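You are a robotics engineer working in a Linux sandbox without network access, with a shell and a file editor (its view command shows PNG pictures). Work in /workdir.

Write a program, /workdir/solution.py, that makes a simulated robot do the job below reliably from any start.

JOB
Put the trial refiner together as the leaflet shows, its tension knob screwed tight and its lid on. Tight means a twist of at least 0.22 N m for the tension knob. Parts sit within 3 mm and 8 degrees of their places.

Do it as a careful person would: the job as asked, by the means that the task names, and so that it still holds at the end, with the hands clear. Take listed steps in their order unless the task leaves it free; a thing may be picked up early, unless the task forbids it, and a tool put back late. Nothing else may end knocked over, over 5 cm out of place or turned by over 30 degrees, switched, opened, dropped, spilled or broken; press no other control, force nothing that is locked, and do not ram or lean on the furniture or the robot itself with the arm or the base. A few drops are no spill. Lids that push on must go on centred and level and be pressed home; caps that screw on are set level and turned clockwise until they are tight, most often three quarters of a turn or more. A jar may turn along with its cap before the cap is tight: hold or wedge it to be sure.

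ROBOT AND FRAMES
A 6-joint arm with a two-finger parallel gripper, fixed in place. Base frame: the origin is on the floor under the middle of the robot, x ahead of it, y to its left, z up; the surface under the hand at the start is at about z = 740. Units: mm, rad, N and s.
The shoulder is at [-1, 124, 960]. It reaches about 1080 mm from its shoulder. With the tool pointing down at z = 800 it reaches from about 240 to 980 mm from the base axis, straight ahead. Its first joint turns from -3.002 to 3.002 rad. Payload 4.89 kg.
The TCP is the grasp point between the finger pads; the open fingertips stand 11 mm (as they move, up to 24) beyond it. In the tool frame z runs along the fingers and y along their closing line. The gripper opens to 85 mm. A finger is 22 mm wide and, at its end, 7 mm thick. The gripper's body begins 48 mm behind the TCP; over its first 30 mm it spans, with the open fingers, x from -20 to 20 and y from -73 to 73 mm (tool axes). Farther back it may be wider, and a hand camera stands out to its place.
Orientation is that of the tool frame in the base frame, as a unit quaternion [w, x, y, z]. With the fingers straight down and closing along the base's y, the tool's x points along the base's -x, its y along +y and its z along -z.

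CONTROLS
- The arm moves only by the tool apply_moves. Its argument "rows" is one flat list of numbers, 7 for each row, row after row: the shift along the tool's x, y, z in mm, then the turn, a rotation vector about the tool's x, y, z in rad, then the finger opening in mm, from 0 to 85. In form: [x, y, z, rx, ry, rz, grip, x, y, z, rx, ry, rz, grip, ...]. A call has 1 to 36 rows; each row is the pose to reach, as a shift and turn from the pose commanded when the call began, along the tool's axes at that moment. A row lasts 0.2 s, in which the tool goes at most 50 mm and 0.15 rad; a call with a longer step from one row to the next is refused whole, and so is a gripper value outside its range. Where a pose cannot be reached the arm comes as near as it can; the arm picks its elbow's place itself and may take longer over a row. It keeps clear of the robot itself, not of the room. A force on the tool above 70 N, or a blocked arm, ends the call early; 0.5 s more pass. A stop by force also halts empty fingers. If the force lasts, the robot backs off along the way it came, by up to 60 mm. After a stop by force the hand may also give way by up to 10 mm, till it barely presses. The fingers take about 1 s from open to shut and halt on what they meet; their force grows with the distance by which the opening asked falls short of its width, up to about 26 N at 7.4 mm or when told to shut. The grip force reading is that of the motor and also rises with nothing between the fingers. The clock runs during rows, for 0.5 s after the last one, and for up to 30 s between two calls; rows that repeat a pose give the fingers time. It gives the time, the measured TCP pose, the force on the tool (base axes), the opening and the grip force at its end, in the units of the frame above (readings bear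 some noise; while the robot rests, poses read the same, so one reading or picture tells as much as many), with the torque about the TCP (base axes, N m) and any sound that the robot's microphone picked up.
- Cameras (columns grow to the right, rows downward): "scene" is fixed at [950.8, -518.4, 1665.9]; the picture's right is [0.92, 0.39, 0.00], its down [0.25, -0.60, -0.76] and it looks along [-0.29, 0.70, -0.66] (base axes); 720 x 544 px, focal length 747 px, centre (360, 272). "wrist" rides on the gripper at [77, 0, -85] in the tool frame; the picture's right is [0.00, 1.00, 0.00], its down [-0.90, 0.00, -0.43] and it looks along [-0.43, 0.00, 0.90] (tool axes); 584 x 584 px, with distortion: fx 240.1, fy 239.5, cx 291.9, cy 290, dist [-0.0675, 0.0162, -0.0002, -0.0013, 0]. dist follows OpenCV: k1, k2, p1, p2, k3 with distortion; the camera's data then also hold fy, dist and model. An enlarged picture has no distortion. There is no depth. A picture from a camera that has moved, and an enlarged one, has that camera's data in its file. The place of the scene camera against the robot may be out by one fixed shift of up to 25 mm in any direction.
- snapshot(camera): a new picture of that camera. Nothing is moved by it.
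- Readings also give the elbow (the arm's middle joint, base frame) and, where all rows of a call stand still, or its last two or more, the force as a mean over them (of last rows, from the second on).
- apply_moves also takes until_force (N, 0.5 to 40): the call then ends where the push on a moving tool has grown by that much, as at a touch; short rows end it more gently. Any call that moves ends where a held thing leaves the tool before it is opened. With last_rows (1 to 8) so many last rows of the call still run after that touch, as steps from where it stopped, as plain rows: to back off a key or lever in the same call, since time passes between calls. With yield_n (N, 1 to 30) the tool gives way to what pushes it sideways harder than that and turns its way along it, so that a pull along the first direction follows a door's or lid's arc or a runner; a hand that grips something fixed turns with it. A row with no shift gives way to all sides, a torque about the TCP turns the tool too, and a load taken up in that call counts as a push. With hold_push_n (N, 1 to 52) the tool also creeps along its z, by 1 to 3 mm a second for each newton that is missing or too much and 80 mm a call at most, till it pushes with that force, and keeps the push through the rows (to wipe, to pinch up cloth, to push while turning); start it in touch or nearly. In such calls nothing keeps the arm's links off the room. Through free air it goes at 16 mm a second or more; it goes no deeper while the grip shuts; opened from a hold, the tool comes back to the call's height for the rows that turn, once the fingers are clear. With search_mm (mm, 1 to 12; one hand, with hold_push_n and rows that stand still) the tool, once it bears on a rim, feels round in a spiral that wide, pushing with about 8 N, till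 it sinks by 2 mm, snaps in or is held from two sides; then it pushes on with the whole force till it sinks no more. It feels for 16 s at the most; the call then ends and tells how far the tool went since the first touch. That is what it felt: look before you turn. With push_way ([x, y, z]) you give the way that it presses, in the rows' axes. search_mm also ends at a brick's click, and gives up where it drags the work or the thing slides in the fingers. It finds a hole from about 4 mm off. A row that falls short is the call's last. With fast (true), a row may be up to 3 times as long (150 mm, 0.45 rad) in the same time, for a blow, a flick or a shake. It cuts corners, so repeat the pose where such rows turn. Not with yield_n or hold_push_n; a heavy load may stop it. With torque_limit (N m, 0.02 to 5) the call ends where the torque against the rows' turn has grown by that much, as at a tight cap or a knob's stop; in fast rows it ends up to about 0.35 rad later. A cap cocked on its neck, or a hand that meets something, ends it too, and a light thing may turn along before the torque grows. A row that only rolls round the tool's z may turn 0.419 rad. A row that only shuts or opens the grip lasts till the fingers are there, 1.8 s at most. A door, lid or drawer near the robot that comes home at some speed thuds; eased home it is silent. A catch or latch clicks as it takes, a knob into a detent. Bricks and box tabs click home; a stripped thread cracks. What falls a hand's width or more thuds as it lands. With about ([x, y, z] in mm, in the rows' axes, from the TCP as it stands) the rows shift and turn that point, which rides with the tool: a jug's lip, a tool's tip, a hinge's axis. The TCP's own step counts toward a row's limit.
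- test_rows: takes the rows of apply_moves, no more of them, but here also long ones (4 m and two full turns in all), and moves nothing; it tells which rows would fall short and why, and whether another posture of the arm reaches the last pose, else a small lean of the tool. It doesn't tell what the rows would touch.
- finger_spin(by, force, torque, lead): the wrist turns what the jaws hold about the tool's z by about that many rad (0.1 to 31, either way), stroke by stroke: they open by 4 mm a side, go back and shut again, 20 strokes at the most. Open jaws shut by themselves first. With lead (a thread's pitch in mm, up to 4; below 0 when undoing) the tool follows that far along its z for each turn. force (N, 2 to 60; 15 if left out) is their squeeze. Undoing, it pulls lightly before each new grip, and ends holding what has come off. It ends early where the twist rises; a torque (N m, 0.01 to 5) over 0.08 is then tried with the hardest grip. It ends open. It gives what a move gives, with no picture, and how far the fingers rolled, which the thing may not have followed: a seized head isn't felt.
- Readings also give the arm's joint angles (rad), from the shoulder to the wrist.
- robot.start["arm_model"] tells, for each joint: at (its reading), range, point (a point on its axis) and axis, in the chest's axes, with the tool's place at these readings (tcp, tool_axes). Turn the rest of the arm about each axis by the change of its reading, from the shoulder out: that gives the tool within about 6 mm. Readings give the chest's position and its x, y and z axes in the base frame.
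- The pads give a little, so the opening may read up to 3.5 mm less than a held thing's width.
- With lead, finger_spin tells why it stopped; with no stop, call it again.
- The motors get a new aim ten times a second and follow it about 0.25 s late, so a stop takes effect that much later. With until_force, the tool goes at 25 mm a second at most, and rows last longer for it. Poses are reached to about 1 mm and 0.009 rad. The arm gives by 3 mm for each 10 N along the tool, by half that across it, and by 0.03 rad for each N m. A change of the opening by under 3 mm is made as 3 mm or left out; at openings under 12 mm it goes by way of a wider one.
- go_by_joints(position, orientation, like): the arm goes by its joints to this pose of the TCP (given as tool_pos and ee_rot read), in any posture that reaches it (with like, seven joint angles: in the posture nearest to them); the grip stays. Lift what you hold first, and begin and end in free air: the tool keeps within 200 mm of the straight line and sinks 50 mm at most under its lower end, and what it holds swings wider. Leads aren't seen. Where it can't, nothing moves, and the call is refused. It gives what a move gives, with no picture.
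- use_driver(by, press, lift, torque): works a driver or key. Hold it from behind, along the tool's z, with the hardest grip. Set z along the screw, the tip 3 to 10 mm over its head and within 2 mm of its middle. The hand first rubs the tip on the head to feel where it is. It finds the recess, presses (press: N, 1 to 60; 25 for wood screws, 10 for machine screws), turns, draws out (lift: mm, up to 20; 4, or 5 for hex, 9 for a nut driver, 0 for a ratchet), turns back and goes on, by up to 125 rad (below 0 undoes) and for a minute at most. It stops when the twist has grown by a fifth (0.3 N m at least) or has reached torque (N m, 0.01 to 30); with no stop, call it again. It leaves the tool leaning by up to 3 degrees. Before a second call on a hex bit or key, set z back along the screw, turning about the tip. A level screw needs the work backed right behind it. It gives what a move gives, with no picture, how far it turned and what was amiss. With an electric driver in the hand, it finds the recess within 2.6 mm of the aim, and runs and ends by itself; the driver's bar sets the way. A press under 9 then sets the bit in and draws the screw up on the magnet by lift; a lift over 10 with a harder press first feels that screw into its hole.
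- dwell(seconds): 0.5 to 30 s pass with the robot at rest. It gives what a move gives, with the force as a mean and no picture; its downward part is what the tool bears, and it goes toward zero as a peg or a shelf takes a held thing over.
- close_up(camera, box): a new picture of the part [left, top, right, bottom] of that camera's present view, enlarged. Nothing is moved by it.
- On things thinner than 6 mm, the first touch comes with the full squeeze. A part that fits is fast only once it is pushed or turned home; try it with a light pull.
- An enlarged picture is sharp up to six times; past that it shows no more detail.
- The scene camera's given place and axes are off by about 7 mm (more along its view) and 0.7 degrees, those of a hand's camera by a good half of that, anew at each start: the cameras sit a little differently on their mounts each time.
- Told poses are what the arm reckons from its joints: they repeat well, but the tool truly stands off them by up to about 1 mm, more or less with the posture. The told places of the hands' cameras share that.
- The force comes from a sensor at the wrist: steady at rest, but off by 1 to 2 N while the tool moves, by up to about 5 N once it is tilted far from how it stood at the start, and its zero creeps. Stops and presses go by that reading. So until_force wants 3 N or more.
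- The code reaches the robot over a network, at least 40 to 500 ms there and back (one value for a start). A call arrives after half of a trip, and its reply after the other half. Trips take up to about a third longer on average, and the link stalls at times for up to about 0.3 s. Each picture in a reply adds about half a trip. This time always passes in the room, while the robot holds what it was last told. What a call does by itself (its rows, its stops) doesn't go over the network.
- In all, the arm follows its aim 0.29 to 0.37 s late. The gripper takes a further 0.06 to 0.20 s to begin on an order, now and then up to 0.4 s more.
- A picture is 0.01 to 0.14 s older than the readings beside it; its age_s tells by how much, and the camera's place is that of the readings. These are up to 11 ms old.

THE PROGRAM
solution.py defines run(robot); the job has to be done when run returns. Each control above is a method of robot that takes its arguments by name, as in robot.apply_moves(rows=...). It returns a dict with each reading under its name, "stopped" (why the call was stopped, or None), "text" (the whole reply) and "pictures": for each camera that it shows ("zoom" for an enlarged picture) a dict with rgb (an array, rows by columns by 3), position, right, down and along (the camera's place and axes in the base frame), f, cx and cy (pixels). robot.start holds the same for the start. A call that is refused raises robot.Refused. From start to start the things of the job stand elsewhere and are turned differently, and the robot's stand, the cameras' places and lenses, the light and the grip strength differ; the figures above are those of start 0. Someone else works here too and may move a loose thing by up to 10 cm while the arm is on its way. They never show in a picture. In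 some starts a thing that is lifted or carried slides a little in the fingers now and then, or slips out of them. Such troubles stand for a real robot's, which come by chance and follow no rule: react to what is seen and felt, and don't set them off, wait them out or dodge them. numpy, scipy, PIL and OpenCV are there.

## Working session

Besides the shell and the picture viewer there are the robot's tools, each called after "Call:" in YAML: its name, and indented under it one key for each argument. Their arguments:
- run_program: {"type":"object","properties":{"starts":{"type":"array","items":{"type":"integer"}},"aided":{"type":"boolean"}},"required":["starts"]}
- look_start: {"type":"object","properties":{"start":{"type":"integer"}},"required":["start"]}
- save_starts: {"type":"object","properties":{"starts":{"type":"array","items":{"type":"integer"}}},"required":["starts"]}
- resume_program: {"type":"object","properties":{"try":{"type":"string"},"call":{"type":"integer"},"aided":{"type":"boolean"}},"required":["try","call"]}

Start 0 reads:
clock: 0.0
tool_pos: [481.2, 354.8, 1098.2]
ee_rot: [0.001, -0.001, 1.0, 0.001]
ft_force: [0.0, 0.0, 0.0]
torque: [0.0, 0.0, 0.0]
grip_width: 85.1
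finger_force: 0.0
joint angles: [0.454, 0.103, 0.0, 1.576, 1.682, 1.571, 0.454]
elbow: [95.8, 26.0, 1383.0]
chest position: [0.2, -0.1, 960.0]
chest axes: [[1.0, 0.0, 0.0], [0.0, 1.0, 0.0], [0.0, 0.0, 1.0]]
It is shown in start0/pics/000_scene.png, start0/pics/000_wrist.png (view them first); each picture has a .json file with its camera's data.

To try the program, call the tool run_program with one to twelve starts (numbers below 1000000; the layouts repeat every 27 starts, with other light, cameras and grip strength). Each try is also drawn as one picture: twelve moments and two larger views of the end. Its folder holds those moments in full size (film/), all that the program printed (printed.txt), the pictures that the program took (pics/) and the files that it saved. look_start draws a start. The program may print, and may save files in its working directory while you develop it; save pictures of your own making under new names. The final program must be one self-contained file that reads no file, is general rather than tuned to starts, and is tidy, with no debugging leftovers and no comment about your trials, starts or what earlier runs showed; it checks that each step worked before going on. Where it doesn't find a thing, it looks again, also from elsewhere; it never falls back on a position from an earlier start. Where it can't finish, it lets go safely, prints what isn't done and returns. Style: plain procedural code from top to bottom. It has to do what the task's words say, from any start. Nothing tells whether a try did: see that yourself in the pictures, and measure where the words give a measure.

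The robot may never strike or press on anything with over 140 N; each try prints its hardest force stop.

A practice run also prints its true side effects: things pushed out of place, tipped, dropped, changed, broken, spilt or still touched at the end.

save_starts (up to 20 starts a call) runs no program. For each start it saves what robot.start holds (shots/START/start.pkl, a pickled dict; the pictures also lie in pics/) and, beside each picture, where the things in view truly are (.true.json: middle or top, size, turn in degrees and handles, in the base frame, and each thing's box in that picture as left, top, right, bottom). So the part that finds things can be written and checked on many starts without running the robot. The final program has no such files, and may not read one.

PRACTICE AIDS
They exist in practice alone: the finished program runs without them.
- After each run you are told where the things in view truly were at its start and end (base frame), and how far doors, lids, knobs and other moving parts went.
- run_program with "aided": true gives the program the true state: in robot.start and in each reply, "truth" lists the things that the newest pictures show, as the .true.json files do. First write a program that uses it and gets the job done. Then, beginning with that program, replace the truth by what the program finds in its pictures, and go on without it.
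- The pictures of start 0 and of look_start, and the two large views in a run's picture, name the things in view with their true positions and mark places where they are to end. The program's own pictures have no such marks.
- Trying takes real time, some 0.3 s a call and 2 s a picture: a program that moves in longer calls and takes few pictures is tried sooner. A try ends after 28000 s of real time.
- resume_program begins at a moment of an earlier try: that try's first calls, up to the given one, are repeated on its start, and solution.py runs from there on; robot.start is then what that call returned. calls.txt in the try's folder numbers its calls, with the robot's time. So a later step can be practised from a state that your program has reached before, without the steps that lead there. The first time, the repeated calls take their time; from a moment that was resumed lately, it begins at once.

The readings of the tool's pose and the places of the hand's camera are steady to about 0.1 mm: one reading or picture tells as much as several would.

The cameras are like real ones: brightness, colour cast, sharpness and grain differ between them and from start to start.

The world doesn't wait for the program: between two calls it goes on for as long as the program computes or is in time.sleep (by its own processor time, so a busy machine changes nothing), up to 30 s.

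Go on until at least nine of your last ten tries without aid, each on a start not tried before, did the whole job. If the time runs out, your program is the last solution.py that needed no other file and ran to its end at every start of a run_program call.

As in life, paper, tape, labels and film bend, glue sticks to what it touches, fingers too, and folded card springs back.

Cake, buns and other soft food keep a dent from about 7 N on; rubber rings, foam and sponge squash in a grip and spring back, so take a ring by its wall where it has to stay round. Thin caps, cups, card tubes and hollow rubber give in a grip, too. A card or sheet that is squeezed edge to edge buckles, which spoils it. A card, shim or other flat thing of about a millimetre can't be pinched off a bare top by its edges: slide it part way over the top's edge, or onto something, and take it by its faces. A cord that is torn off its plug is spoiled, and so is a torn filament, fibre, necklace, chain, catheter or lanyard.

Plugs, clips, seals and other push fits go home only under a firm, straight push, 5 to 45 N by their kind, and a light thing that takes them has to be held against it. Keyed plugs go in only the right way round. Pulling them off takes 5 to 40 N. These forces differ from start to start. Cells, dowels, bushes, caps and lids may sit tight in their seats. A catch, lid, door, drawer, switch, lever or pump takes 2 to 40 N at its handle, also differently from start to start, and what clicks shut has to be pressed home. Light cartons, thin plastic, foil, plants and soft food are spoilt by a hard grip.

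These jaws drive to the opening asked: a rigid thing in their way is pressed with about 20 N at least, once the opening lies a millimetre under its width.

```bash
cd /workdir; ls -laR . | head -50; cat start0/pics/*.json
```

```text
.:
total 16
drwxr-xr-x  4 agent agent 4096 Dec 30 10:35 .
drwxr-xr-x 22 root  root  4096 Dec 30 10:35 ..
drwxr-xr-x  2 agent agent 4096 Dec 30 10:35 pics
drwxr-xr-x  3 agent agent 4096 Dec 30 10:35 start0

./pics:
total 8
drwxr-xr-x 2 agent agent 4096 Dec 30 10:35 .
drwxr-xr-x 4 agent agent 4096 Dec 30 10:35 ..

./start0:
total 12
drwxr-xr-x 3 agent agent 4096 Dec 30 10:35 .
drwxr-xr-x 4 agent agent 4096 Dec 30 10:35 ..
drwxr-xr-x 2 agent agent 4096 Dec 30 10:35 pics

./start0/pics:
total 1040
drwxr-xr-x 2 agent agent   4096 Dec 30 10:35 .
drwxr-xr-x 3 agent agent   4096 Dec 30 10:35 ..
-rw-r--r-- 1 agent agent    194 Jan  1  1970 000_scene.json
-rw-r--r-- 1 agent agent 497056 Jan  1  1970 000_scene.png
-rw-r--r-- 1 agent agent    273 Jan  1  1970 000_wrist.json
-rw-r--r-- 1 agent agent 547323 Jan  1  1970 000_wrist.png
{"position": [950.8, -518.4, 1665.9], "right": [0.922, 0.3871, 0.0], "down": [0.2535, -0.6039, -0.7556], "along": [-0.2925, 0.6967, -0.655], "f": 747.3, "cx": 360.0, "cy": 272.0, "age_s": 0.045}{"position": [403.3, 354.3, 1182.5], "right": [-0.0031, 1.0, 0.0025], "down": [0.9025, 0.0018, 0.4308], "along": [0.4308, 0.0036, -0.9025], "f": 240.1, "cx": 291.9, "cy": 290.0, "fy": 239.5, "dist": [-0.0675, 0.0162, -0.0002, -0.0013, 0], "model": "radial", "age_s": 0.035}
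```

View /workdir/start0/pics/000_scene.png

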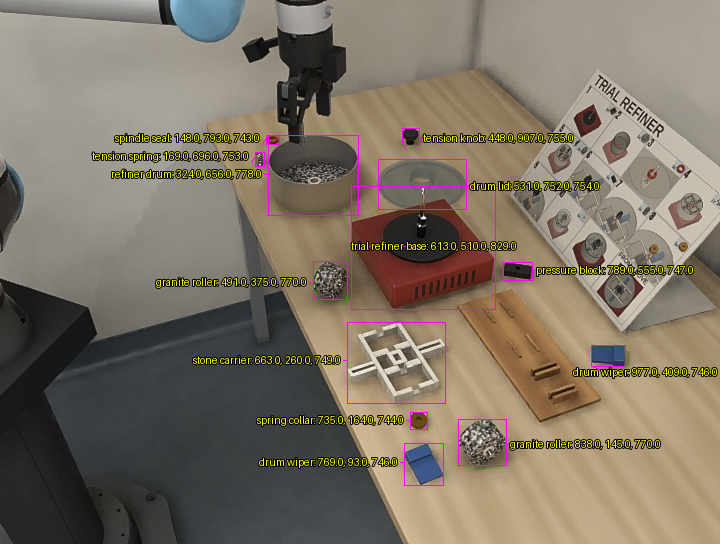

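View /workdir/start0/pics/000_wrist.png

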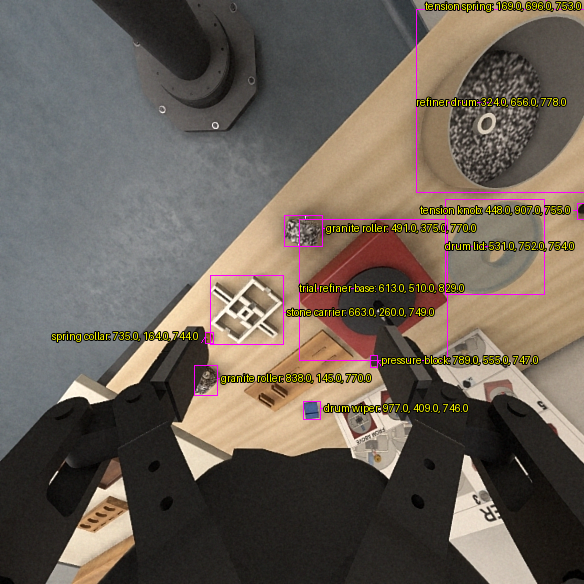

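Call:
save_starts:
  starts: [0,1,2,3,4,5,6,7,8,9,10,11,12,13]

```text
shots/0: start.pkl, pics/000_scene.true.json, pics/000_wrist.true.json
shots/1: start.pkl, pics/000_scene.true.json, pics/000_wrist.true.json
shots/2: start.pkl, pics/000_scene.true.json, pics/000_wrist.true.json
shots/3: start.pkl, pics/000_scene.true.json, pics/000_wrist.true.json
shots/4: start.pkl, pics/000_scene.true.json, pics/000_wrist.true.json
shots/5: start.pkl, pics/000_scene.true.json, pics/000_wrist.true.json
shots/6: start.pkl, pics/000_scene.true.json, pics/000_wrist.true.json
shots/7: start.pkl, pics/000_scene.true.json, pics/000_wrist.true.json
shots/8: start.pkl, pics/000_scene.true.json, pics/000_wrist.true.json
shots/9: start.pkl, pics/000_scene.true.json, pics/000_wrist.true.json
shots/10: start.pkl, pics/000_scene.true.json, pics/000_wrist.true.json
shots/11: start.pkl, pics/000_scene.true.json, pics/000_wrist.true.json
shots/12: start.pkl, pics/000_scene.true.json, pics/000_wrist.true.json
shots/13: start.pkl, pics/000_scene.true.json, pics/000_wrist.true.json
```

```bash
cd /workdir; nproc; free -g; python3 -c "
import numpy, scipy, cv2, PIL, sys; print(sys.version, numpy.__version__, scipy.__version__, cv2.__version__, PIL.__version__)"; pip list 2>/dev/null | head -50
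```

```text
2
               total        used        free      shared  buff/cache   available
Mem:               3           0           3           0           0           3
Swap:              0           0           0
3.13.15 (main, Aug  5 2026, 12:25:43) [GCC 15.3.0] 2.3.5 1.16.1 4.12.0 12.3.0
```

```bash
cd /workdir; ls -R shots/0; cat shots/0/pics/000_scene.true.json; echo; cat shots/0/pics/000_wrist.true.json; python3 -c "
import pickle
d=pickle.load(open('shots/0/start.pkl','rb'))
for k,v in d.items():
    if k=='pictures':
        for c,p in v.items(): print(c,{a:(b if a!='rgb' else b.shape) for a,b in p.items()})
    else: print(k,v)
"
```

```text
shots/0:
pics
start.pkl

shots/0/pics:
000_scene.json
000_scene.png
000_scene.true.json
000_wrist.json
000_wrist.png
000_wrist.true.json
{"time_s": 0.0, "things": [{"name": "trial refiner base", "centre": [613.0, 510.0, 829.0], "size": [200.0, 200.0, 178.0], "yaw": 135.0, "tilt": 0, "foot_top_z": [740.0, 918.0], "box": [351, 186, 495, 309]}, {"name": "refiner drum", "centre": [324.0, 656.0, 778.0], "size": [186.0, 186.0, 76.0], "yaw": 136.0, "tilt": 0, "foot_top_z": [740.0, 816.0], "box": [268, 135, 358, 215]}, {"name": "spindle seal", "centre": [148.0, 793.0, 743.0], "size": [30.0, 30.0, 6.0], "yaw": 49.0, "tilt": 0, "foot_top_z": [740.0, 746.0], "box": [266, 135, 279, 144]}, {"name": "stone carrier", "centre": [663.0, 260.0, 749.0], "size": [143.0, 168.0, 18.0], "yaw": -44.0, "tilt": 0, "foot_top_z": [740.0, 758.0], "box": [347, 322, 445, 403]}, {"name": "granite roller", "centre": [491.0, 375.0, 770.0], "size": [52.0, 60.0, 60.0], "yaw": 168.0, "tilt": 0, "foot_top_z": [740.0, 800.0], "box": [313, 261, 347, 299]}, {"name": "drum wiper", "centre": [769.0, 93.0, 746.0], "size": [14.0, 37.0, 52.0], "yaw": 138.0, "tilt":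 81, "foot_top_z": [735.0, 757.0], "box": [404, 443, 443, 485]}, {"name": "granite roller", "centre": [838.0, 145.0, 770.0], "size": [52.0, 60.0, 60.0], "yaw": 139.0, "tilt": 0, "foot_top_z": [740.0, 800.0], "box": [458, 419, 506, 465]}, {"name": "drum wiper", "centre": [977.0, 409.0, 746.0], "size": [14.0, 37.0, 52.0], "yaw": 9.0, "tilt": 81, "foot_top_z": [735.0, 757.0], "box": [591, 345, 625, 366]}, {"name": "pressure block", "centre": [789.0, 555.0, 747.0], "size": [50.0, 24.0, 14.0], "yaw": 10.0, "tilt": 0, "foot_top_z": [740.0, 754.0], "box": [503, 262, 532, 280]}, {"name": "tension spring", "centre": [169.0, 696.0, 753.0], "size": [18.0, 18.0, 26.0], "yaw": -102.0, "tilt": 0, "foot_top_z": [740.0, 766.0], "box": [255, 152, 264, 166]}, {"name": "spring collar", "centre": [735.0, 164.0, 744.0], "size": [26.0, 26.0, 8.0], "yaw": 160.0, "tilt": 0, "foot_top_z": [740.0, 748.0], "box": [410, 412, 427, 429]}, {"name": "drum lid", "centre": [531.0, 752.0, 754.0], "size": [188.0, 188.0, 28.0], "yaw": -48.0, "tilt": 0, "foot_top_z": [740.0, 768.0], "box": [378, 159, 466, 209]}, {"name": "tension knob", "centre": [448.0, 907.0, 755.0], "size": [37.0, 32.0, 30.0], "yaw": -121.0, "tilt": 0, "foot_top_z": [740.0, 770.0], "box": [402, 128, 419, 145]}]}
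{"time_s": 0.0, "things": [{"name": "trial refiner base", "centre": [613.0, 510.0, 829.0], "size": [200.0, 200.0, 178.0], "yaw": 135.0, "tilt": 0, "foot_top_z": [740.0, 918.0], "box": [299, 219, 447, 360]}, {"name": "refiner drum", "centre": [324.0, 656.0, 778.0], "size": [186.0, 186.0, 76.0], "yaw": 136.0, "tilt": 0, "foot_top_z": [740.0, 816.0], "box": [416, 9, 595, 192]}, {"name": "spindle seal", "centre": [148.0, 793.0, 743.0], "size": [30.0, 30.0, 6.0], "yaw": 49.0, "tilt": 0, "foot_top_z": [740.0, 746.0]}, {"name": "stone carrier", "centre": [663.0, 260.0, 749.0], "size": [143.0, 168.0, 18.0], "yaw": -44.0, "tilt": 0, "foot_top_z": [740.0, 758.0], "box": [210, 275, 283, 344]}, {"name": "granite roller", "centre": [491.0, 375.0, 770.0], "size": [52.0, 60.0, 60.0], "yaw": 168.0, "tilt": 0, "foot_top_z": [740.0, 800.0], "box": [284, 215, 322, 246]}, {"name": "drum wiper", "centre": [769.0, 93.0, 746.0], "size": [14.0, 37.0, 52.0], "yaw": 138.0, "tilt": 81, "foot_top_z": [735.0, 757.0]}, {"name": "granite roller", "centre": [838.0, 145.0, 770.0], "size": [52.0, 60.0, 60.0], "yaw": 139.0, "tilt": 0, "foot_top_z": [740.0, 800.0], "box": [194, 365, 217, 395]}, {"name": "drum wiper", "centre": [977.0, 409.0, 746.0], "size": [14.0, 37.0, 52.0], "yaw": 9.0, "tilt": 81, "foot_top_z": [735.0, 757.0], "box": [303, 401, 320, 419]}, {"name": "pressure block", "centre": [789.0, 555.0, 747.0], "size": [50.0, 24.0, 14.0], "yaw": 10.0, "tilt": 0, "foot_top_z": [740.0, 754.0], "box": [370, 355, 377, 367]}, {"name": "tension spring", "centre": [169.0, 696.0, 753.0], "size": [18.0, 18.0, 26.0], "yaw": -102.0, "tilt": 0, "foot_top_z": [740.0, 766.0], "box": [541, -11, 552, -7]}, {"name": "spring collar", "centre": [735.0, 164.0, 744.0], "size": [26.0, 26.0, 8.0], "yaw": 160.0, "tilt": 0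, "foot_top_z": [740.0, 748.0], "box": [205, 332, 213, 343]}, {"name": "drum lid", "centre": [531.0, 752.0, 754.0], "size": [188.0, 188.0, 28.0], "yaw": -48.0, "tilt": 0, "foot_top_z": [740.0, 768.0], "box": [445, 199, 544, 294]}, {"name": "tension knob", "centre": [448.0, 907.0, 755.0], "size": [37.0, 32.0, 30.0], "yaw": -121.0, "tilt": 0, "foot_top_z": [740.0, 770.0], "box": [577, 203, 588, 219]}]}stopped None
text clock: 0.0
tool_pos: [481.2, 354.8, 1098.2]
ee_rot: [0.001, -0.001, 1.0, 0.001]
ft_force: [0.0, 0.0, 0.0]
torque: [0.0, 0.0, 0.0]
grip_width: 85.1
finger_force: 0.0
joint angles: [0.454, 0.103, 0.0, 1.576, 1.682, 1.571, 0.454]
elbow: [95.8, 26.0, 1383.0]
chest position: [0.2, -0.1, 960.0]
chest axes: [[1.0, 0.0, 0.0], [0.0, 1.0, 0.0], [0.0, 0.0, 1.0]]
clock 0.0
tool_pos [481.2, 354.8, 1098.2]
ee_rot [0.001, -0.001, 1.0, 0.001]
ft_force [0.0, 0.0, 0.0]
torque [0.0, 0.0, 0.0]
grip_width 85.1
finger_force 0.0
joint angles [0.454, 0.103, 0.0, 1.576, 1.682, 1.571, 0.454]
elbow [95.8, 26.0, 1383.0]
chest position [0.2, -0.1, 960.0]
chest axes [[1.0, 0.0, 0.0], [0.0, 1.0, 0.0], [0.0, 0.0, 1.0]]
scene {'position': array([ 950.8, -518.4, 1665.9]), 'right': array([0.922 , 0.3871, 0.    ]), 'down': array([ 0.2535, -0.6039, -0.7556]), 'along': array([-0.2925,  0.6967, -0.655 ]), 'f': 747.3, 'cx': 360.0, 'cy': 272.0, 'age_s': 0.045, 'rgb': (544, 720, 3)}
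wrist {'position': array([ 403.3,  354.3, 1182.5]), 'right': array([-0.0031,  1.    ,  0.0025]), 'down': array([0.9025, 0.0018, 0.4308]), 'along': array([ 0.4308,  0.0036, -0.9025]), 'f': 240.1, 'cx': 291.9, 'cy': 290.0, 'fy': 239.5, 'dist': array([-0.0675,  0.0162, -0.0002, -0.0013,  0.    ]), 'model': 'radial', 'age_s': 0.035, 'rgb': (584, 584, 3)}
arm_model {'at': [0.45431, 0.1035, 0.0, 1.57673, 1.6818, 1.5701, 0.45291], 'range': [[-2.96706, 2.96706], [-1.65806, 1.95477], [0.0, 0.0], [0.03491, 2.86234], [-1.15192, 4.76475], [-2.96706, 2.96706], [-3.05433, 3.05433]], 'point': [[60.0, 0.0, 0.0], [-0.6, 124.0, 0.0], [-0.6, 124.0, 0.0], [96.4, 25.6, 422.7], [446.5, 196.6, 379.9], [390.8, 310.7, 379.9], [480.7, 354.7, 280.1]], 'axis': [[0.0, 0.0, 1.0], [-0.4389, 0.8985, 0.0], [0.0, 0.0, 0.0], [-0.4389, 0.8985, 0.0], [0.4389, -0.8985, 0.0], [-0.8985, -0.4389, -0.0016], [0.0011, 0.0014, -1.0]], 'slides': [False, False, False, False, False, False, False], 'tcp': [480.9, 354.9, 138.1], 'tool_axes': [[-1.0, -0.0014, -0.0011], [-0.0015, 1.0, 0.0014], [0.0011, 0.0014, -1.0]]}
```

```bash
cd /workdir; python3 -c "
from PIL import Image
for g in range(2):
    W=Image.new('RGB',(720*2,544*3))
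    for i in range(6):
        W.paste(Image.open(f'shots/{g*6+i+1}/pics/000_scene.png'),((i%2)*720,(i//2)*544))
    W.save(f'/tmp/m{g}.png')
"
```

```text
(no output)
```

View /tmp/m0.png

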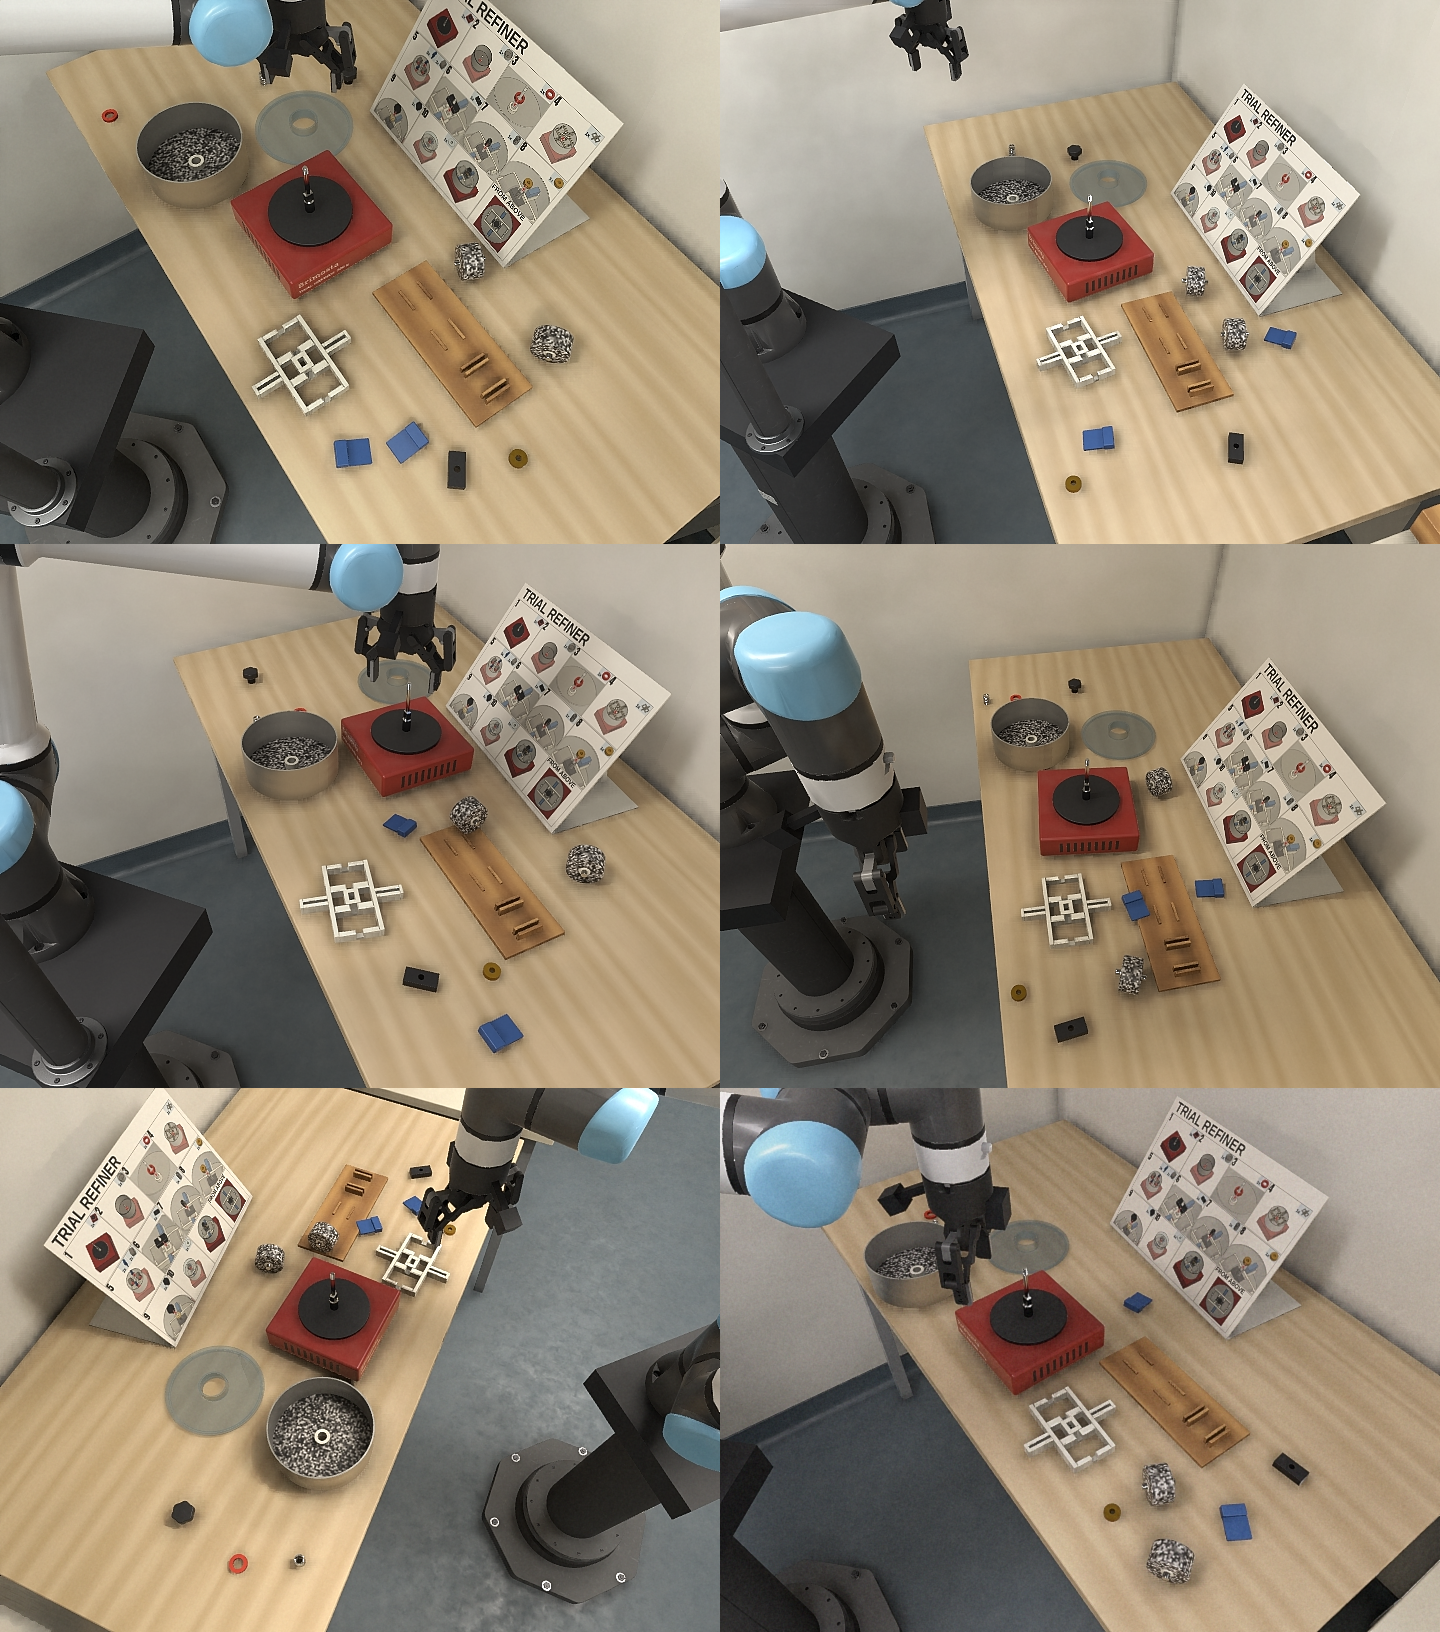

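View /tmp/m1.png

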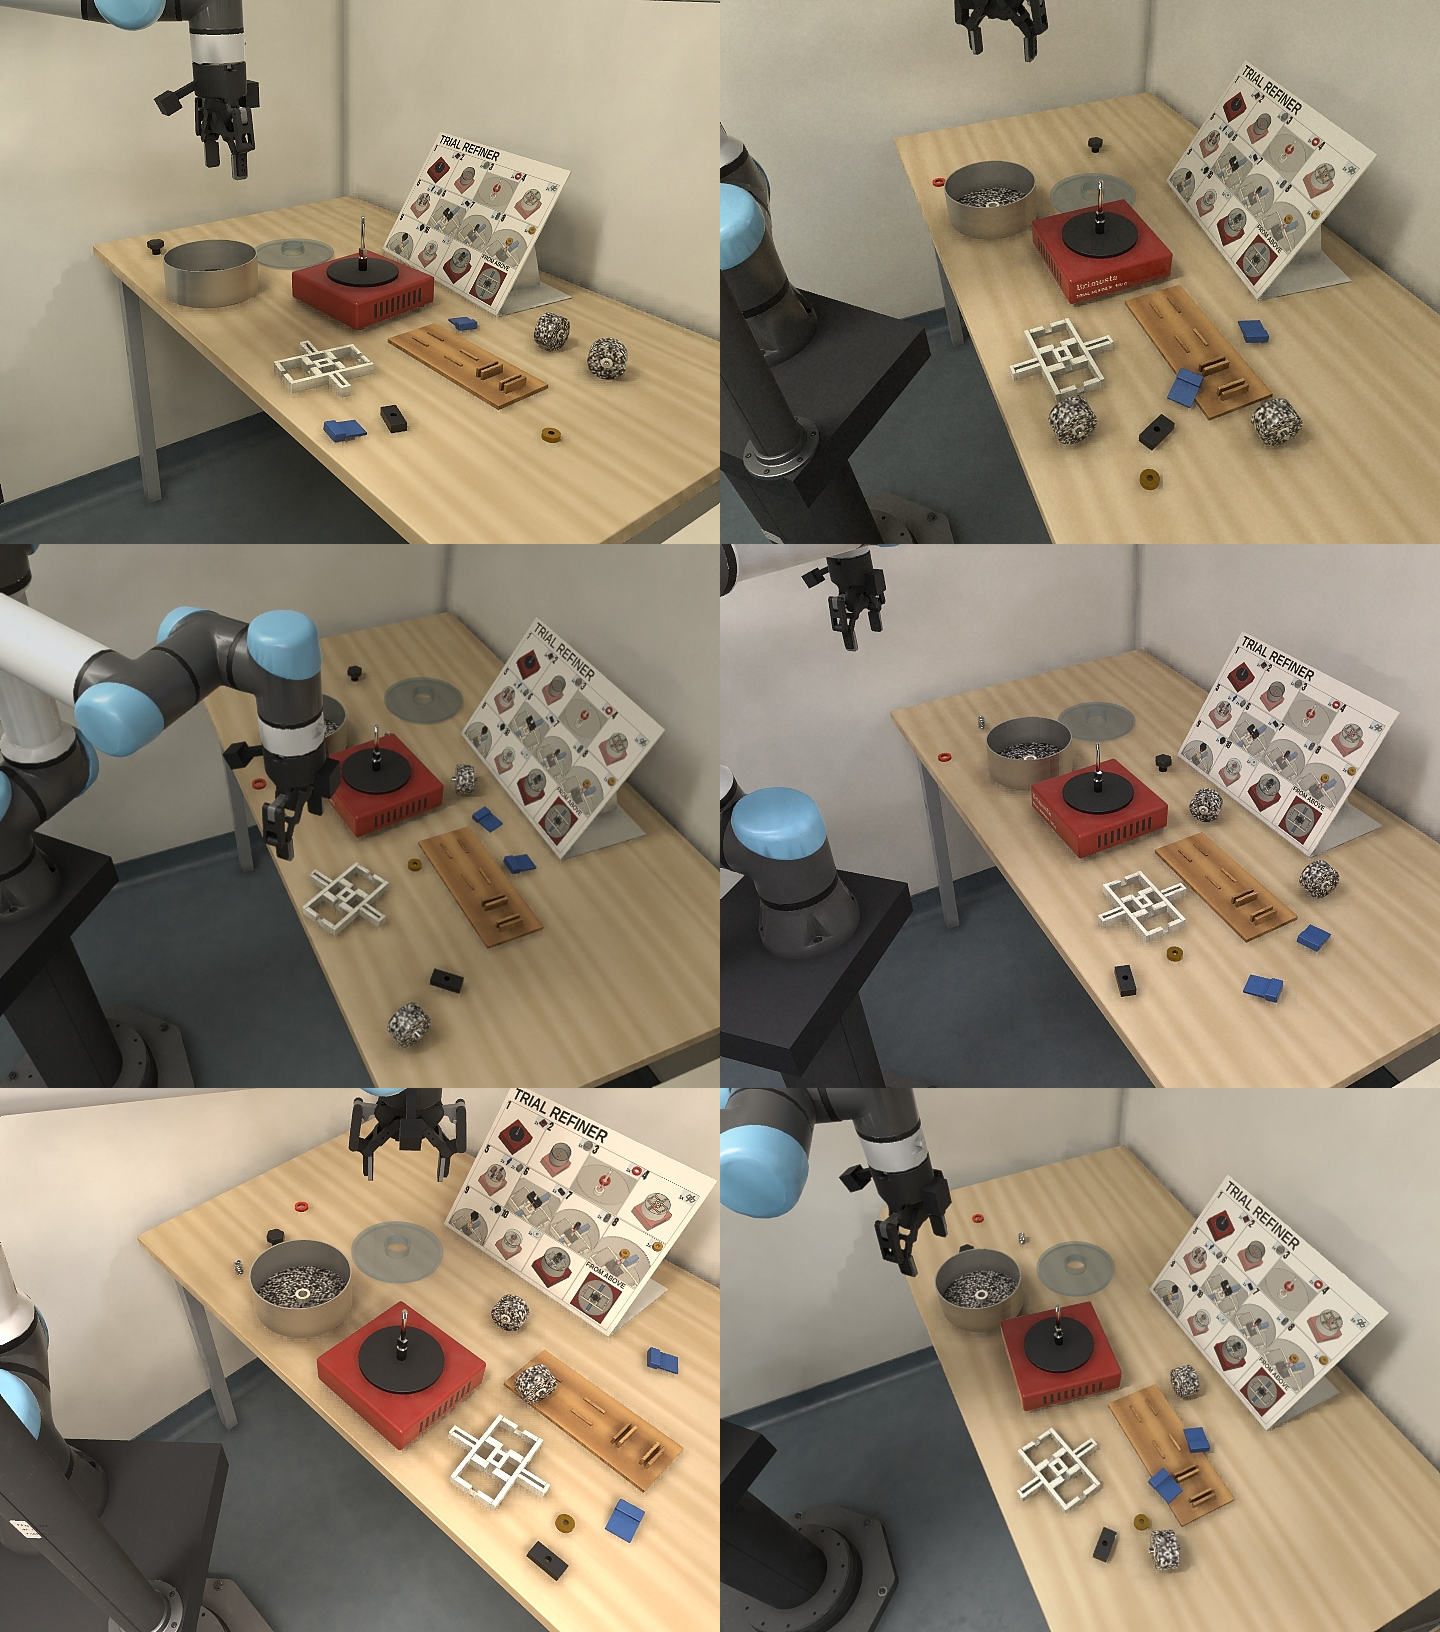

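Call:
save_starts:
  starts: [14,15,16,17,18,19,20,21,22,23,24,25,26,27,28,54]

```text
shots/14: start.pkl, pics/000_scene.true.json, pics/000_wrist.true.json
shots/15: start.pkl, pics/000_scene.true.json, pics/000_wrist.true.json
shots/16: start.pkl, pics/000_scene.true.json, pics/000_wrist.true.json
shots/17: start.pkl, pics/000_scene.true.json, pics/000_wrist.true.json
shots/18: start.pkl, pics/000_scene.true.json, pics/000_wrist.true.json
shots/19: start.pkl, pics/000_scene.true.json, pics/000_wrist.true.json
shots/20: start.pkl, pics/000_scene.true.json, pics/000_wrist.true.json
shots/21: start.pkl, pics/000_scene.true.json, pics/000_wrist.true.json
shots/22: start.pkl, pics/000_scene.true.json, pics/000_wrist.true.json
shots/23: start.pkl, pics/000_scene.true.json, pics/000_wrist.true.json
shots/24: start.pkl, pics/000_scene.true.json, pics/000_wrist.true.json
shots/25: start.pkl, pics/000_scene.true.json, pics/000_wrist.true.json
shots/26: start.pkl, pics/000_scene.true.json, pics/000_wrist.true.json
shots/27: start.pkl, pics/000_scene.true.json, pics/000_wrist.true.json
shots/28: start.pkl, pics/000_scene.true.json, pics/000_wrist.true.json
shots/54: start.pkl, pics/000_scene.true.json, pics/000_wrist.true.json
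```

Call:
look_start:
  start: 4

```text
clock: 0.0
tool_pos: [460.8, -424.0, 1103.1]
ee_rot: [0.0, 0.0, 1.0, 0.0]
ft_force: [0.0, 0.0, 0.0]
torque: [0.0, 0.0, 0.0]
grip_width: 85.1
finger_force: 0.0
joint angles: [-1.045, 0.183, 0.0, 1.471, 1.655, 1.571, -1.045]
elbow: [104.8, -63.0, 1377.9]
chest position: [0.1, 0.2, 960.1]
chest axes: [[1.0, 0.0, 0.0], [0.0, 1.0, 0.0], [0.0, 0.0, 1.0]]
pictures: runs/003_start4/pics/000_scene.png, runs/003_start4/pics/000_wrist.png
```

```bash
cd /workdir; cat > tab.py <<'E'
import json,pickle,numpy as np
for s in list(range(29))+[54]:
    d=pickle.load(open(f'shots/{s}/start.pkl','rb'))
    T=json.load(open(f'shots/{s}/pics/000_scene.true.json'))['things']
    print('==',s,d['tool_pos'],d['ee_rot'],d['chest position'],'cam',d['pictures']['scene']['position'],round(d['pictures']['scene']['f']),'wf',d['pictures']['wrist']['f'])
    print('   '+' | '.join(f"{t['name'].split()[-1]} {int(t['centre'][0])},{int(t['centre'][1])},{int(t['centre'][2])} y{int(t['yaw'])}"+(f" t{t['tilt']}" if t['tilt'] else '') for t in T))
E
python3 tab.py
```

```text
== 0 [481.2, 354.8, 1098.2] [0.001, -0.001, 1.0, 0.001] [0.2, -0.1, 960.0] cam [ 950.8 -518.4 1665.9] 747 wf 240.1
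   base 613,510,829 y135 | drum 324,656,778 y136 | seal 148,793,743 y49 | carrier 663,260,749 y-44 | roller 491,375,770 y168 | wiper 769,93,746 y138 t81 | roller 838,145,770 y139 | wiper 977,409,746 y9 t81 | block 789,555,747 y10 | spring 169,696,753 y-102 | collar 735,164,744 y160 | lid 531,752,754 y-48 | knob 448,907,755 y-121
== 1 [471.2, -407.9, 1044.5] [0.0, 0.001, 1.0, 0.0] [-0.1, 0.1, 960.1] cam [-190.2 -614.  1703.1] 649 wf 240.1
   base 418,-414,829 y-44 | drum 517,-173,778 y-130 | seal 607,38,743 y-89 | carrier 174,-456,749 y-135 | roller 393,-685,770 y111 | wiper 86,-633,746 y-44 t81 | roller 269,-825,770 y171 | wiper 56,-558,746 y109 t81 | block 60,-708,747 y6 | spring 752,-234,753 y-94 | collar 94,-792,744 y24 | lid 647,-343,754 y-135 | knob 789,-400,755 y98 | leaflet 626,-671,873 y-137
== 2 [553.1, -89.8, 1109.5] [0.0, 0.0, 1.0, 0.0] [0.0, -0.1, 960.0] cam [-437.  -908.5 1760.7] 692 wf 240.1
   base 552,-422,829 y-127 | drum 646,-179,778 y-134 | seal 744,-89,743 y75 | carrier 313,-518,749 y-129 | roller 562,-654,770 y-69 | wiper 158,-629,746 y-61 t81 | roller 460,-767,770 y-63 | wiper 514,-845,746 y-94 t81 | block 242,-841,747 y17 | spring 829,-69,753 y79 | collar 67,-629,744 y-64 | lid 816,-346,754 y-135 | knob 882,-222,755 y-104
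== 3 [500.2, -408.4, 1037.4] [0.0, 0.0, 1.0, 0.0] [0.0, -0.2, 960.0] cam [-262.7 -633.  1551.7] 605 wf 240.1
   base 672,-372,829 y-135 | drum 558,-172,778 y-144 | seal 732,-110,743 y-92 | carrier 289,-402,749 y-149 | roller 514,-539,778 y51 | wiper 152,-673,746 y139 t81 | roller 477,-747,770 y180 | wiper 479,-424,746 y-110 t81 | block 191,-548,747 y-84 | spring 656,-45,753 y92 | collar 241,-642,744 y-58 | lid 923,-276,754 y59 | knob 811,51,755 y-65 | board 403,-601,752 y-135 | leaflet 774,-619,873 y-139
== 4 [460.8, -424.0, 1103.1] [0.0, 0.0, 1.0, 0.0] [0.1, 0.2, 960.1] cam [ 584.5 -777.6 1599.4] 518 wf 240.1
   base 759,-75,829 y-97 | drum 675,186,778 y-86 | seal 657,381,743 y-27 | carrier 679,-293,749 y-92 | roller 937,-20,770 y15 | wiper 807,-312,754 y99 t81 | roller 761,-448,770 y-23 | wiper 960,-295,746 y-13 t81 | block 648,-510,747 y6 | spring 579,378,753 y65 | collar 573,-434,744 y173 | lid 895,184,754 y-87 | knob 821,391,755 y-1
== 5 [350.9, 362.9, 1081.0] [0.0, 0.0, 1.0, 0.0] [0.0, 0.1, 960.0] cam [ -96.6  725.2 1715.4] 555 wf 240.1
   base 463,533,829 y-48 | drum 241,642,778 y-39 | seal 92,846,743 y-70 | carrier 543,324,749 y-49 | roller 660,484,778 y-45 t7 | wiper 697,245,746 y-167 t81 | roller 653,608,770 y155 | wiper 676,370,749 y45 t93 | block 787,190,747 y-101 | spring 57,750,753 y59 | collar 602,203,744 y-152 | lid 412,797,754 y-49 | knob 201,906,755 y122
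== 6 [494.5, 276.6, 1059.1] [0.0, 0.0, 1.0, 0.0] [0.0, -0.0, 959.9] cam [ 720.7 -278.2 1557.8] 581 wf 240.1
   base 509,460,829 y-44 | drum 239,599,778 y-45 | seal 191,815,743 y-73 | carrier 619,271,749 y-48 | roller 767,178,770 y-160 | wiper 699,596,746 y-119 t81 | roller 792,64,770 y78 | wiper 885,148,746 y104 t81 | block 971,252,747 y-38 | collar 704,135,744 y-156 | lid 440,733,754 y-123 | board 778,368,752 y-45
== 7 [556.1, -73.7, 1075.0] [0.0, 0.0, 1.0, 0.0] [0.1, -0.1, 960.1] cam [   60.2 -1082.6  1356.7] 747 wf 240.1
   base 869,8,829 y95 | drum 657,237,778 y180 | carrier 656,-180,749 y171 | roller 1024,-449,770 y-148 | wiper 961,-180,746 y-110 t81 | roller 1027,-332,770 y-84 | wiper 587,-342,746 y172 t81 | block 658,-361,747 y-109 | collar 815,-517,744 y-123 | lid 893,313,754 y98 | knob 642,505,755 y-175
== 8 [477.4, -218.1, 1120.9] [0.0, 0.0, 1.0, -0.001] [-0.1, 0.1, 960.0] cam [-349.2 -695.4 1458.3] 595 wf 240.1
   base 483,-384,829 y-45 | drum 554,-119,778 y-130 | seal 619,55,743 y144 | carrier 226,-419,749 y-135 | roller 107,-486,770 y49 | wiper 401,-686,746 y-156 t81 | roller 207,-745,770 y39 | wiper 234,-613,752 y-9 t72 | block 148,-595,747 y-22 | spring 707,-83,753 y-118 | collar 76,-606,744 y82 | lid 689,-293,754 y135 | knob 894,-221,755 y160
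== 9 [589.0, 69.6, 1078.5] [0.001, 0.0, 1.0, 0.0] [0.1, 0.1, 960.1] cam [ 944.3 -565.  1771.9] 747 wf 240.1
   base 516,526,829 y-39 | drum 305,628,778 y-134 | seal 277,463,743 y145 | carrier 573,241,749 y-109 | roller 677,609,770 y-158 | wiper 838,444,746 y-137 t81 | roller 767,31,770 y149 | wiper 750,535,746 y153 t81 | block 792,143,747 y2 | collar 658,367,744 y-40 | lid 495,881,754 y57 | knob 306,909,755 y12
== 10 [-32.9, 442.7, 1094.4] [0.0, 0.0, 1.0, 0.001] [0.1, 0.0, 960.0] cam [ 732.1 -701.6 1650.3] 747 wf 240.1
   base 407,464,829 y-44 | drum 212,613,778 y43 | seal 11,598,743 y-2 | carrier 549,233,749 y-46 | roller 834,355,770 y130 | wiper 834,236,746 y-114 t81 | roller 612,525,770 y-98 | wiper 763,106,746 y-12 t81 | block 558,63,747 y-65 | spring 39,754,753 y-51 | collar 621,140,744 y-24 | lid 301,840,754 y124 | knob 497,677,755 y-44
== 11 [402.6, -473.5, 1105.5] [-0.001, 0.001, 1.0, 0.0] [0.1, 0.1, 959.9] cam [-299.8 -453.9 1588.2] 609 wf 240.1
   base 328,-481,829 y45 | drum 516,-298,778 y-148 | seal 807,-265,743 y141 | carrier 178,-630,749 y143 | roller 305,-701,778 y-157 | wiper 387,-940,746 y75 t81 | roller 471,-680,770 y145 | wiper 87,-804,746 y-33 t81 | block 24,-684,747 y-133 | spring 595,-162,753 y2 | collar 81,-718,744 y-42 | lid 661,-476,754 y-137 | knob 679,-226,755 y-154
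== 12 [426.1, 374.3, 1099.7] [0.0, 0.0, 1.0, 0.0] [-0.1, 0.1, 960.1] cam [ 842.  -114.9 1633.4] 523 wf 240.1
   base 589,490,829 y-54 | drum 362,597,778 y-42 | seal 225,859,743 y-26 | carrier 671,262,749 y-32 | roller 846,511,770 y39 | wiper 861,292,754 y150 t81 | roller 884,177,770 y-155 | wiper 895,401,754 y-64 t81 | block 790,161,747 y87 | spring 369,814,753 y91 | collar 838,218,744 y154 | lid 529,766,754 y-36 | knob 267,715,755 y142
== 13 [424.2, 438.1, 1049.5] [-0.001, 0.0, 1.0, 0.001] [0.0, 0.0, 960.0] cam [ 861.1 -297.6 1478.1] 539 wf 240.1
   base 606,524,829 y-48 | drum 340,570,778 y-49 | seal 469,421,743 y-102 | carrier 709,158,749 y-74 | roller 789,403,778 y-151 | wiper 518,353,746 y-97 t81 | roller 932,380,770 y97 | wiper 685,377,754 y-68 t81 | block 992,283,747 y135 | spring 348,753,753 y-62 | collar 827,52,744 y139 | lid 484,718,754 y-45 | knob 153,771,755 y67
== 14 [526.9, 327.9, 1102.2] [0.001, 0.0, 1.0, 0.0] [0.2, -0.2, 959.9] cam [-180.8  666.  1678.2] 495 wf 240.1
   base 448,484,829 y38 | drum 199,598,778 y-39 | seal 32,753,743 y144 | carrier 545,258,749 y-51 | roller 596,119,770 y-143 | wiper 900,245,746 y-132 t81 | roller 751,234,766 y-135 t71 | wiper 722,56,746 y72 t81 | block 698,185,747 y-59 | spring 248,823,753 y-173 | collar 757,111,744 y137 | lid 376,745,754 y-40 | knob 273,893,755 y-177 | board 743,380,752 y-40
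== 15 [262.0, 395.6, 1090.5] [0.0, 0.0, 1.0, -0.001] [0.0, 0.0, 959.9] cam [ 628.4 -328.2 1566.5] 580 wf 240.1
   base 643,468,829 y133 | drum 371,561,778 y-143 | seal 396,838,743 y51 | carrier 701,231,749 y-47 | roller 919,453,770 y171 t87 | wiper 972,135,746 y123 t81 | roller 786,110,770 y54 | wiper 999,367,746 y-167 t81 | block 892,156,747 y-168 | spring 259,640,753 y-37 | collar 875,22,744 y37 | lid 565,708,754 y-45 | knob 298,768,755 y23
== 16 [558.2, -52.5, 1094.9] [0.0, 0.002, 1.0, 0.002] [0.2, 0.1, 959.9] cam [-441.6 -706.5 1438.5] 521 wf 240.1
   base 415,-508,829 y-128 | drum 491,-258,778 y-135 | seal 704,-129,743 y-98 | carrier 164,-572,749 y36 | roller 296,-363,770 y-70 | wiper 160,-725,746 y-137 t81 | roller 445,-713,770 y-91 | wiper -34,-749,746 y-143 t81 | block 73,-745,747 y-166 | spring 589,-121,753 y-52 | collar 17,-625,744 y86 | lid 665,-379,754 y-133 | knob 770,-271,755 y62
== 17 [207.3, -453.4, 1093.7] [0.0, -0.001, 1.0, -0.002] [-0.0, 0.1, 959.8] cam [-880.4 -853.  2041.7] 747 wf 240.1
   base 518,-601,829 y-139 | drum 562,-331,778 y-134 | seal 840,-322,743 y-79 | carrier 271,-633,749 y44 | roller 198,-782,770 y-74 | wiper 440,-824,746 y-50 t81 | roller 381,-491,770 y-176 | wiper 347,-891,752 y135 t72 | block 155,-900,747 y-152 | spring 625,-170,753 y-14 | collar 81,-657,744 y-142 | lid 746,-467,754 y-129
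== 18 [406.1, 350.5, 1143.1] [0.0, 0.001, 1.0, 0.0] [0.0, 0.2, 960.1] cam [ 168.6 -792.2 1841.6] 703 wf 240.1
   base 675,91,829 y-93 | drum 567,315,778 y-83 | seal 534,571,743 y134 | carrier 528,-160,749 y-135 | roller 864,-151,770 y113 | wiper 644,-328,746 y-163 t81 | roller 846,31,770 y132 | wiper 720,-406,746 y41 t81 | block 511,-394,747 y-43 | spring 666,459,753 y4 | collar 648,-405,744 y64 | lid 855,338,754 y-92 | knob 890,478,755 y16
== 19 [296.8, 415.5, 1108.7] [0.001, 0.001, 1.0, 0.0] [0.1, -0.0, 959.9] cam [ 798.6 -104.  1574.9] 604 wf 240.1
   base 488,539,829 y-53 | drum 206,621,778 y-48 | seal 263,895,743 y54 | carrier 573,334,749 y-47 | roller 665,597,770 y-30 | wiper 843,289,749 y161 t95 | roller 634,151,770 y-177 | wiper 872,405,746 y-9 t81 | block 711,292,747 y173 | spring 336,490,753 y9 | collar 763,245,744 y-33 | lid 390,822,754 y-52 | knob 171,887,755 y48
== 20 [604.4, -106.6, 1055.9] [0.0, 0.0, 1.0, 0.001] [-0.0, 0.0, 960.0] cam [-138.8 -854.1 1508.5] 502 wf 240.1
   base 531,-456,829 y134 | drum 666,-281,778 y-129 | seal 943,-374,743 y-157 | carrier 308,-596,749 y-57 | roller 208,-810,770 y122 | wiper 142,-692,746 y159 t81 | roller 488,-884,770 y-166 | wiper 323,-779,753 y55 t80 | block 238,-713,747 y135 | spring 903,-187,753 y22 | collar 277,-877,744 y96 | lid 825,-491,754 y-136 | knob 757,-142,755 y-10
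== 21 [383.0, 391.9, 1036.5] [0.0, -0.001, 1.0, 0.0] [-0.1, -0.1, 960.0] cam [ 650.1 -660.9 1753.1] 747 wf 240.1
   base 517,552,829 y-45 | drum 253,624,778 y-36 | seal 200,819,743 y-148 | carrier 559,308,749 y-34 | roller 671,403,778 y-109 t7 | wiper 726,544,746 y105 t81 | roller 377,423,770 y118 | wiper 696,254,746 y-176 t81 | block 854,150,747 y68 | spring 52,722,753 y-13 | collar 800,198,744 y-53 | lid 416,821,754 y-57 | knob 135,710,755 y45
== 22 [374.7, 310.6, 1055.2] [-0.001, 0.0, 1.0, 0.0] [-0.1, 0.1, 959.8] cam [ 673.5 -751.6 1671. ] 747 wf 240.1
   base 591,441,829 y-51 | drum 347,556,778 y-137 | seal 245,755,743 y135 | carrier 800,3,749 y-136 | roller 707,276,770 y93 | wiper 735,529,746 y128 t81 | roller 1002,363,770 y62 | wiper 632,124,746 y-148 t81 | block 728,114,747 y24 | spring 236,678,753 y-114 | collar 607,215,744 y-54 | lid 520,682,754 y-45 | knob 377,759,755 y-143
== 23 [560.8, -132.0, 1108.3] [-0.001, 0.0, 1.0, 0.001] [-0.1, 0.2, 959.9] cam [-156.9 -748.3 1637.1] 485 wf 240.1
   base 426,-515,829 y-54 | drum 594,-315,778 y-43 | seal 691,-145,743 y-44 | carrier 215,-627,749 y-131 | roller 519,-664,770 y-171 | wiper 66,-674,746 y-23 t81 | roller 227,-829,778 y141 | wiper 341,-706,750 y-46 t94 | block 97,-823,747 y-163 | spring 867,-351,753 y11 | collar 131,-707,744 y-58 | lid 751,-556,754 y-123 | knob 788,-225,755 y175
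== 24 [511.8, 383.3, 1082.1] [0.0, 0.0, 1.0, -0.001] [-0.1, 0.0, 960.0] cam [ 568.  -236.8 1548.1] 601 wf 240.1
   base 376,441,829 y135 | drum 202,614,778 y-47 | seal 34,743,743 y-123 | carrier 545,310,749 y-125 | roller 454,636,770 y87 | wiper 641,206,746 y-90 t81 | roller 867,328,770 y123 | wiper 681,121,746 y-97 t81 | block 695,529,747 y-51 | spring 123,863,753 y140 | collar 630,73,744 y22 | lid 321,834,754 y138 | knob -10,779,755 y18 | board 672,403,752 y-45
== 25 [215.8, 449.6, 1098.6] [0.0, 0.0, 1.0, 0.0] [-0.1, -0.1, 960.2] cam [ 624.6 -509.7 1867.6] 747 wf 240.1
   base 509,549,829 y-53 | drum 293,668,778 y-45 | seal 148,783,743 y-162 | carrier 613,288,749 y-138 | roller 653,442,770 y-10 | wiper 675,639,746 y-112 t81 | roller 801,224,778 y83 | wiper 735,144,746 y-170 t81 | block 884,474,747 y-4 | spring 314,517,753 y-32 | collar 800,230,744 y-9 | lid 392,916,754 y44 | knob 469,772,755 y37
== 26 [617.0, 137.4, 1051.3] [0.0, 0.0, 1.0, 0.0] [-0.1, -0.1, 959.9] cam [ 300.4  -46.5 2203. ] 747 wf 240.1
   base 484,343,829 y-48 | drum 238,417,778 y-50 | seal 259,644,743 y-17 | carrier 564,89,749 y-31 | roller 658,390,770 y148 | wiper 704,-62,750 y154 t93 | roller 894,295,770 y128 | wiper 747,34,746 y119 t81 | block 848,-8,747 y-55 | spring 307,676,753 y-138 | collar 694,-51,744 y-94 | lid 397,573,754 y-43 | knob 53,560,755 y122 | board 742,191,752 y-45
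== 27 [358.2, 439.0, 1109.2] [0.0, 0.0, 1.0, 0.0] [-0.0, 0.1, 960.1] cam [ 761.  -530.6 1735.1] 747 wf 240.1
   base 613,510,829 y135 | drum 324,656,778 y136 | seal 148,793,743 y49 | carrier 663,260,749 y-44 | roller 491,375,770 y168 | wiper 769,93,746 y138 t81 | roller 838,145,770 y139 | wiper 977,409,746 y9 t81 | block 789,555,747 y10 | spring 169,696,753 y-102 | collar 735,164,744 y160 | lid 531,752,754 y-48 | knob 448,907,755 y-121
== 28 [111.6, -441.6, 1040.7] [0.0, 0.0, 1.0, -0.001] [0.0, -0.1, 960.0] cam [-1016.3  -702.1  1913. ] 747 wf 240.1
   base 418,-414,829 y-44 | drum 517,-173,778 y-130 | seal 607,38,743 y-89 | carrier 174,-456,749 y-135 | roller 393,-685,770 y111 | wiper 86,-633,746 y-44 t81 | roller 269,-825,770 y171 | wiper 56,-558,746 y109 t81 | block 60,-708,747 y6 | spring 752,-234,753 y-94 | collar 94,-792,744 y24 | lid 647,-343,754 y-135 | knob 789,-400,755 y98 | board 262,-672,752 y-135
== 54 [245.7, 438.3, 1110.5] [0.0, 0.0, 1.0, 0.0] [0.0, 0.1, 960.1] cam [ 669.4 -322.7 1440.3] 564 wf 240.1
   base 613,510,829 y135 | drum 324,656,778 y136 | seal 148,793,743 y49 | carrier 663,260,749 y-44 | roller 491,375,770 y168 | wiper 769,93,746 y138 t81 | roller 838,145,770 y139 | wiper 977,409,746 y9 t81 | block 789,555,747 y10 | spring 169,696,753 y-102 | collar 735,164,744 y160 | lid 531,752,754 y-48 | knob 448,907,755 y-121
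```

```bash
cd /workdir; cat > solution.py <<'E'
import numpy as np
def run(robot):
    print(robot.start.keys())
    print(robot.start.get('truth'))
    for box in ([440,0,720,260],[460,10,590,130],[560,40,720,170],[440,60,580,200],[540,130,700,260]):
        r=robot.close_up(camera='scene',box=box)
        print(r['text'])
        print({k:(v if k!='rgb' else v.shape) for k,v in r['pictures']['zoom'].items()})
    r=robot.close_up(camera='wrist',box=[200,200,300,300])
    print(r['text'])
    print({k:(v if k!='rgb' else v.shape) for k,v in r['pictures']['zoom'].items()})
    r=robot.apply_moves(rows=[0,0,-10,0,0,0,85])
    print(r['text']); print(r.keys()); print(r['pictures'].keys())
    print([a for a in dir(robot) if not a.startswith('_')])
E
```

```text
(no output)
```

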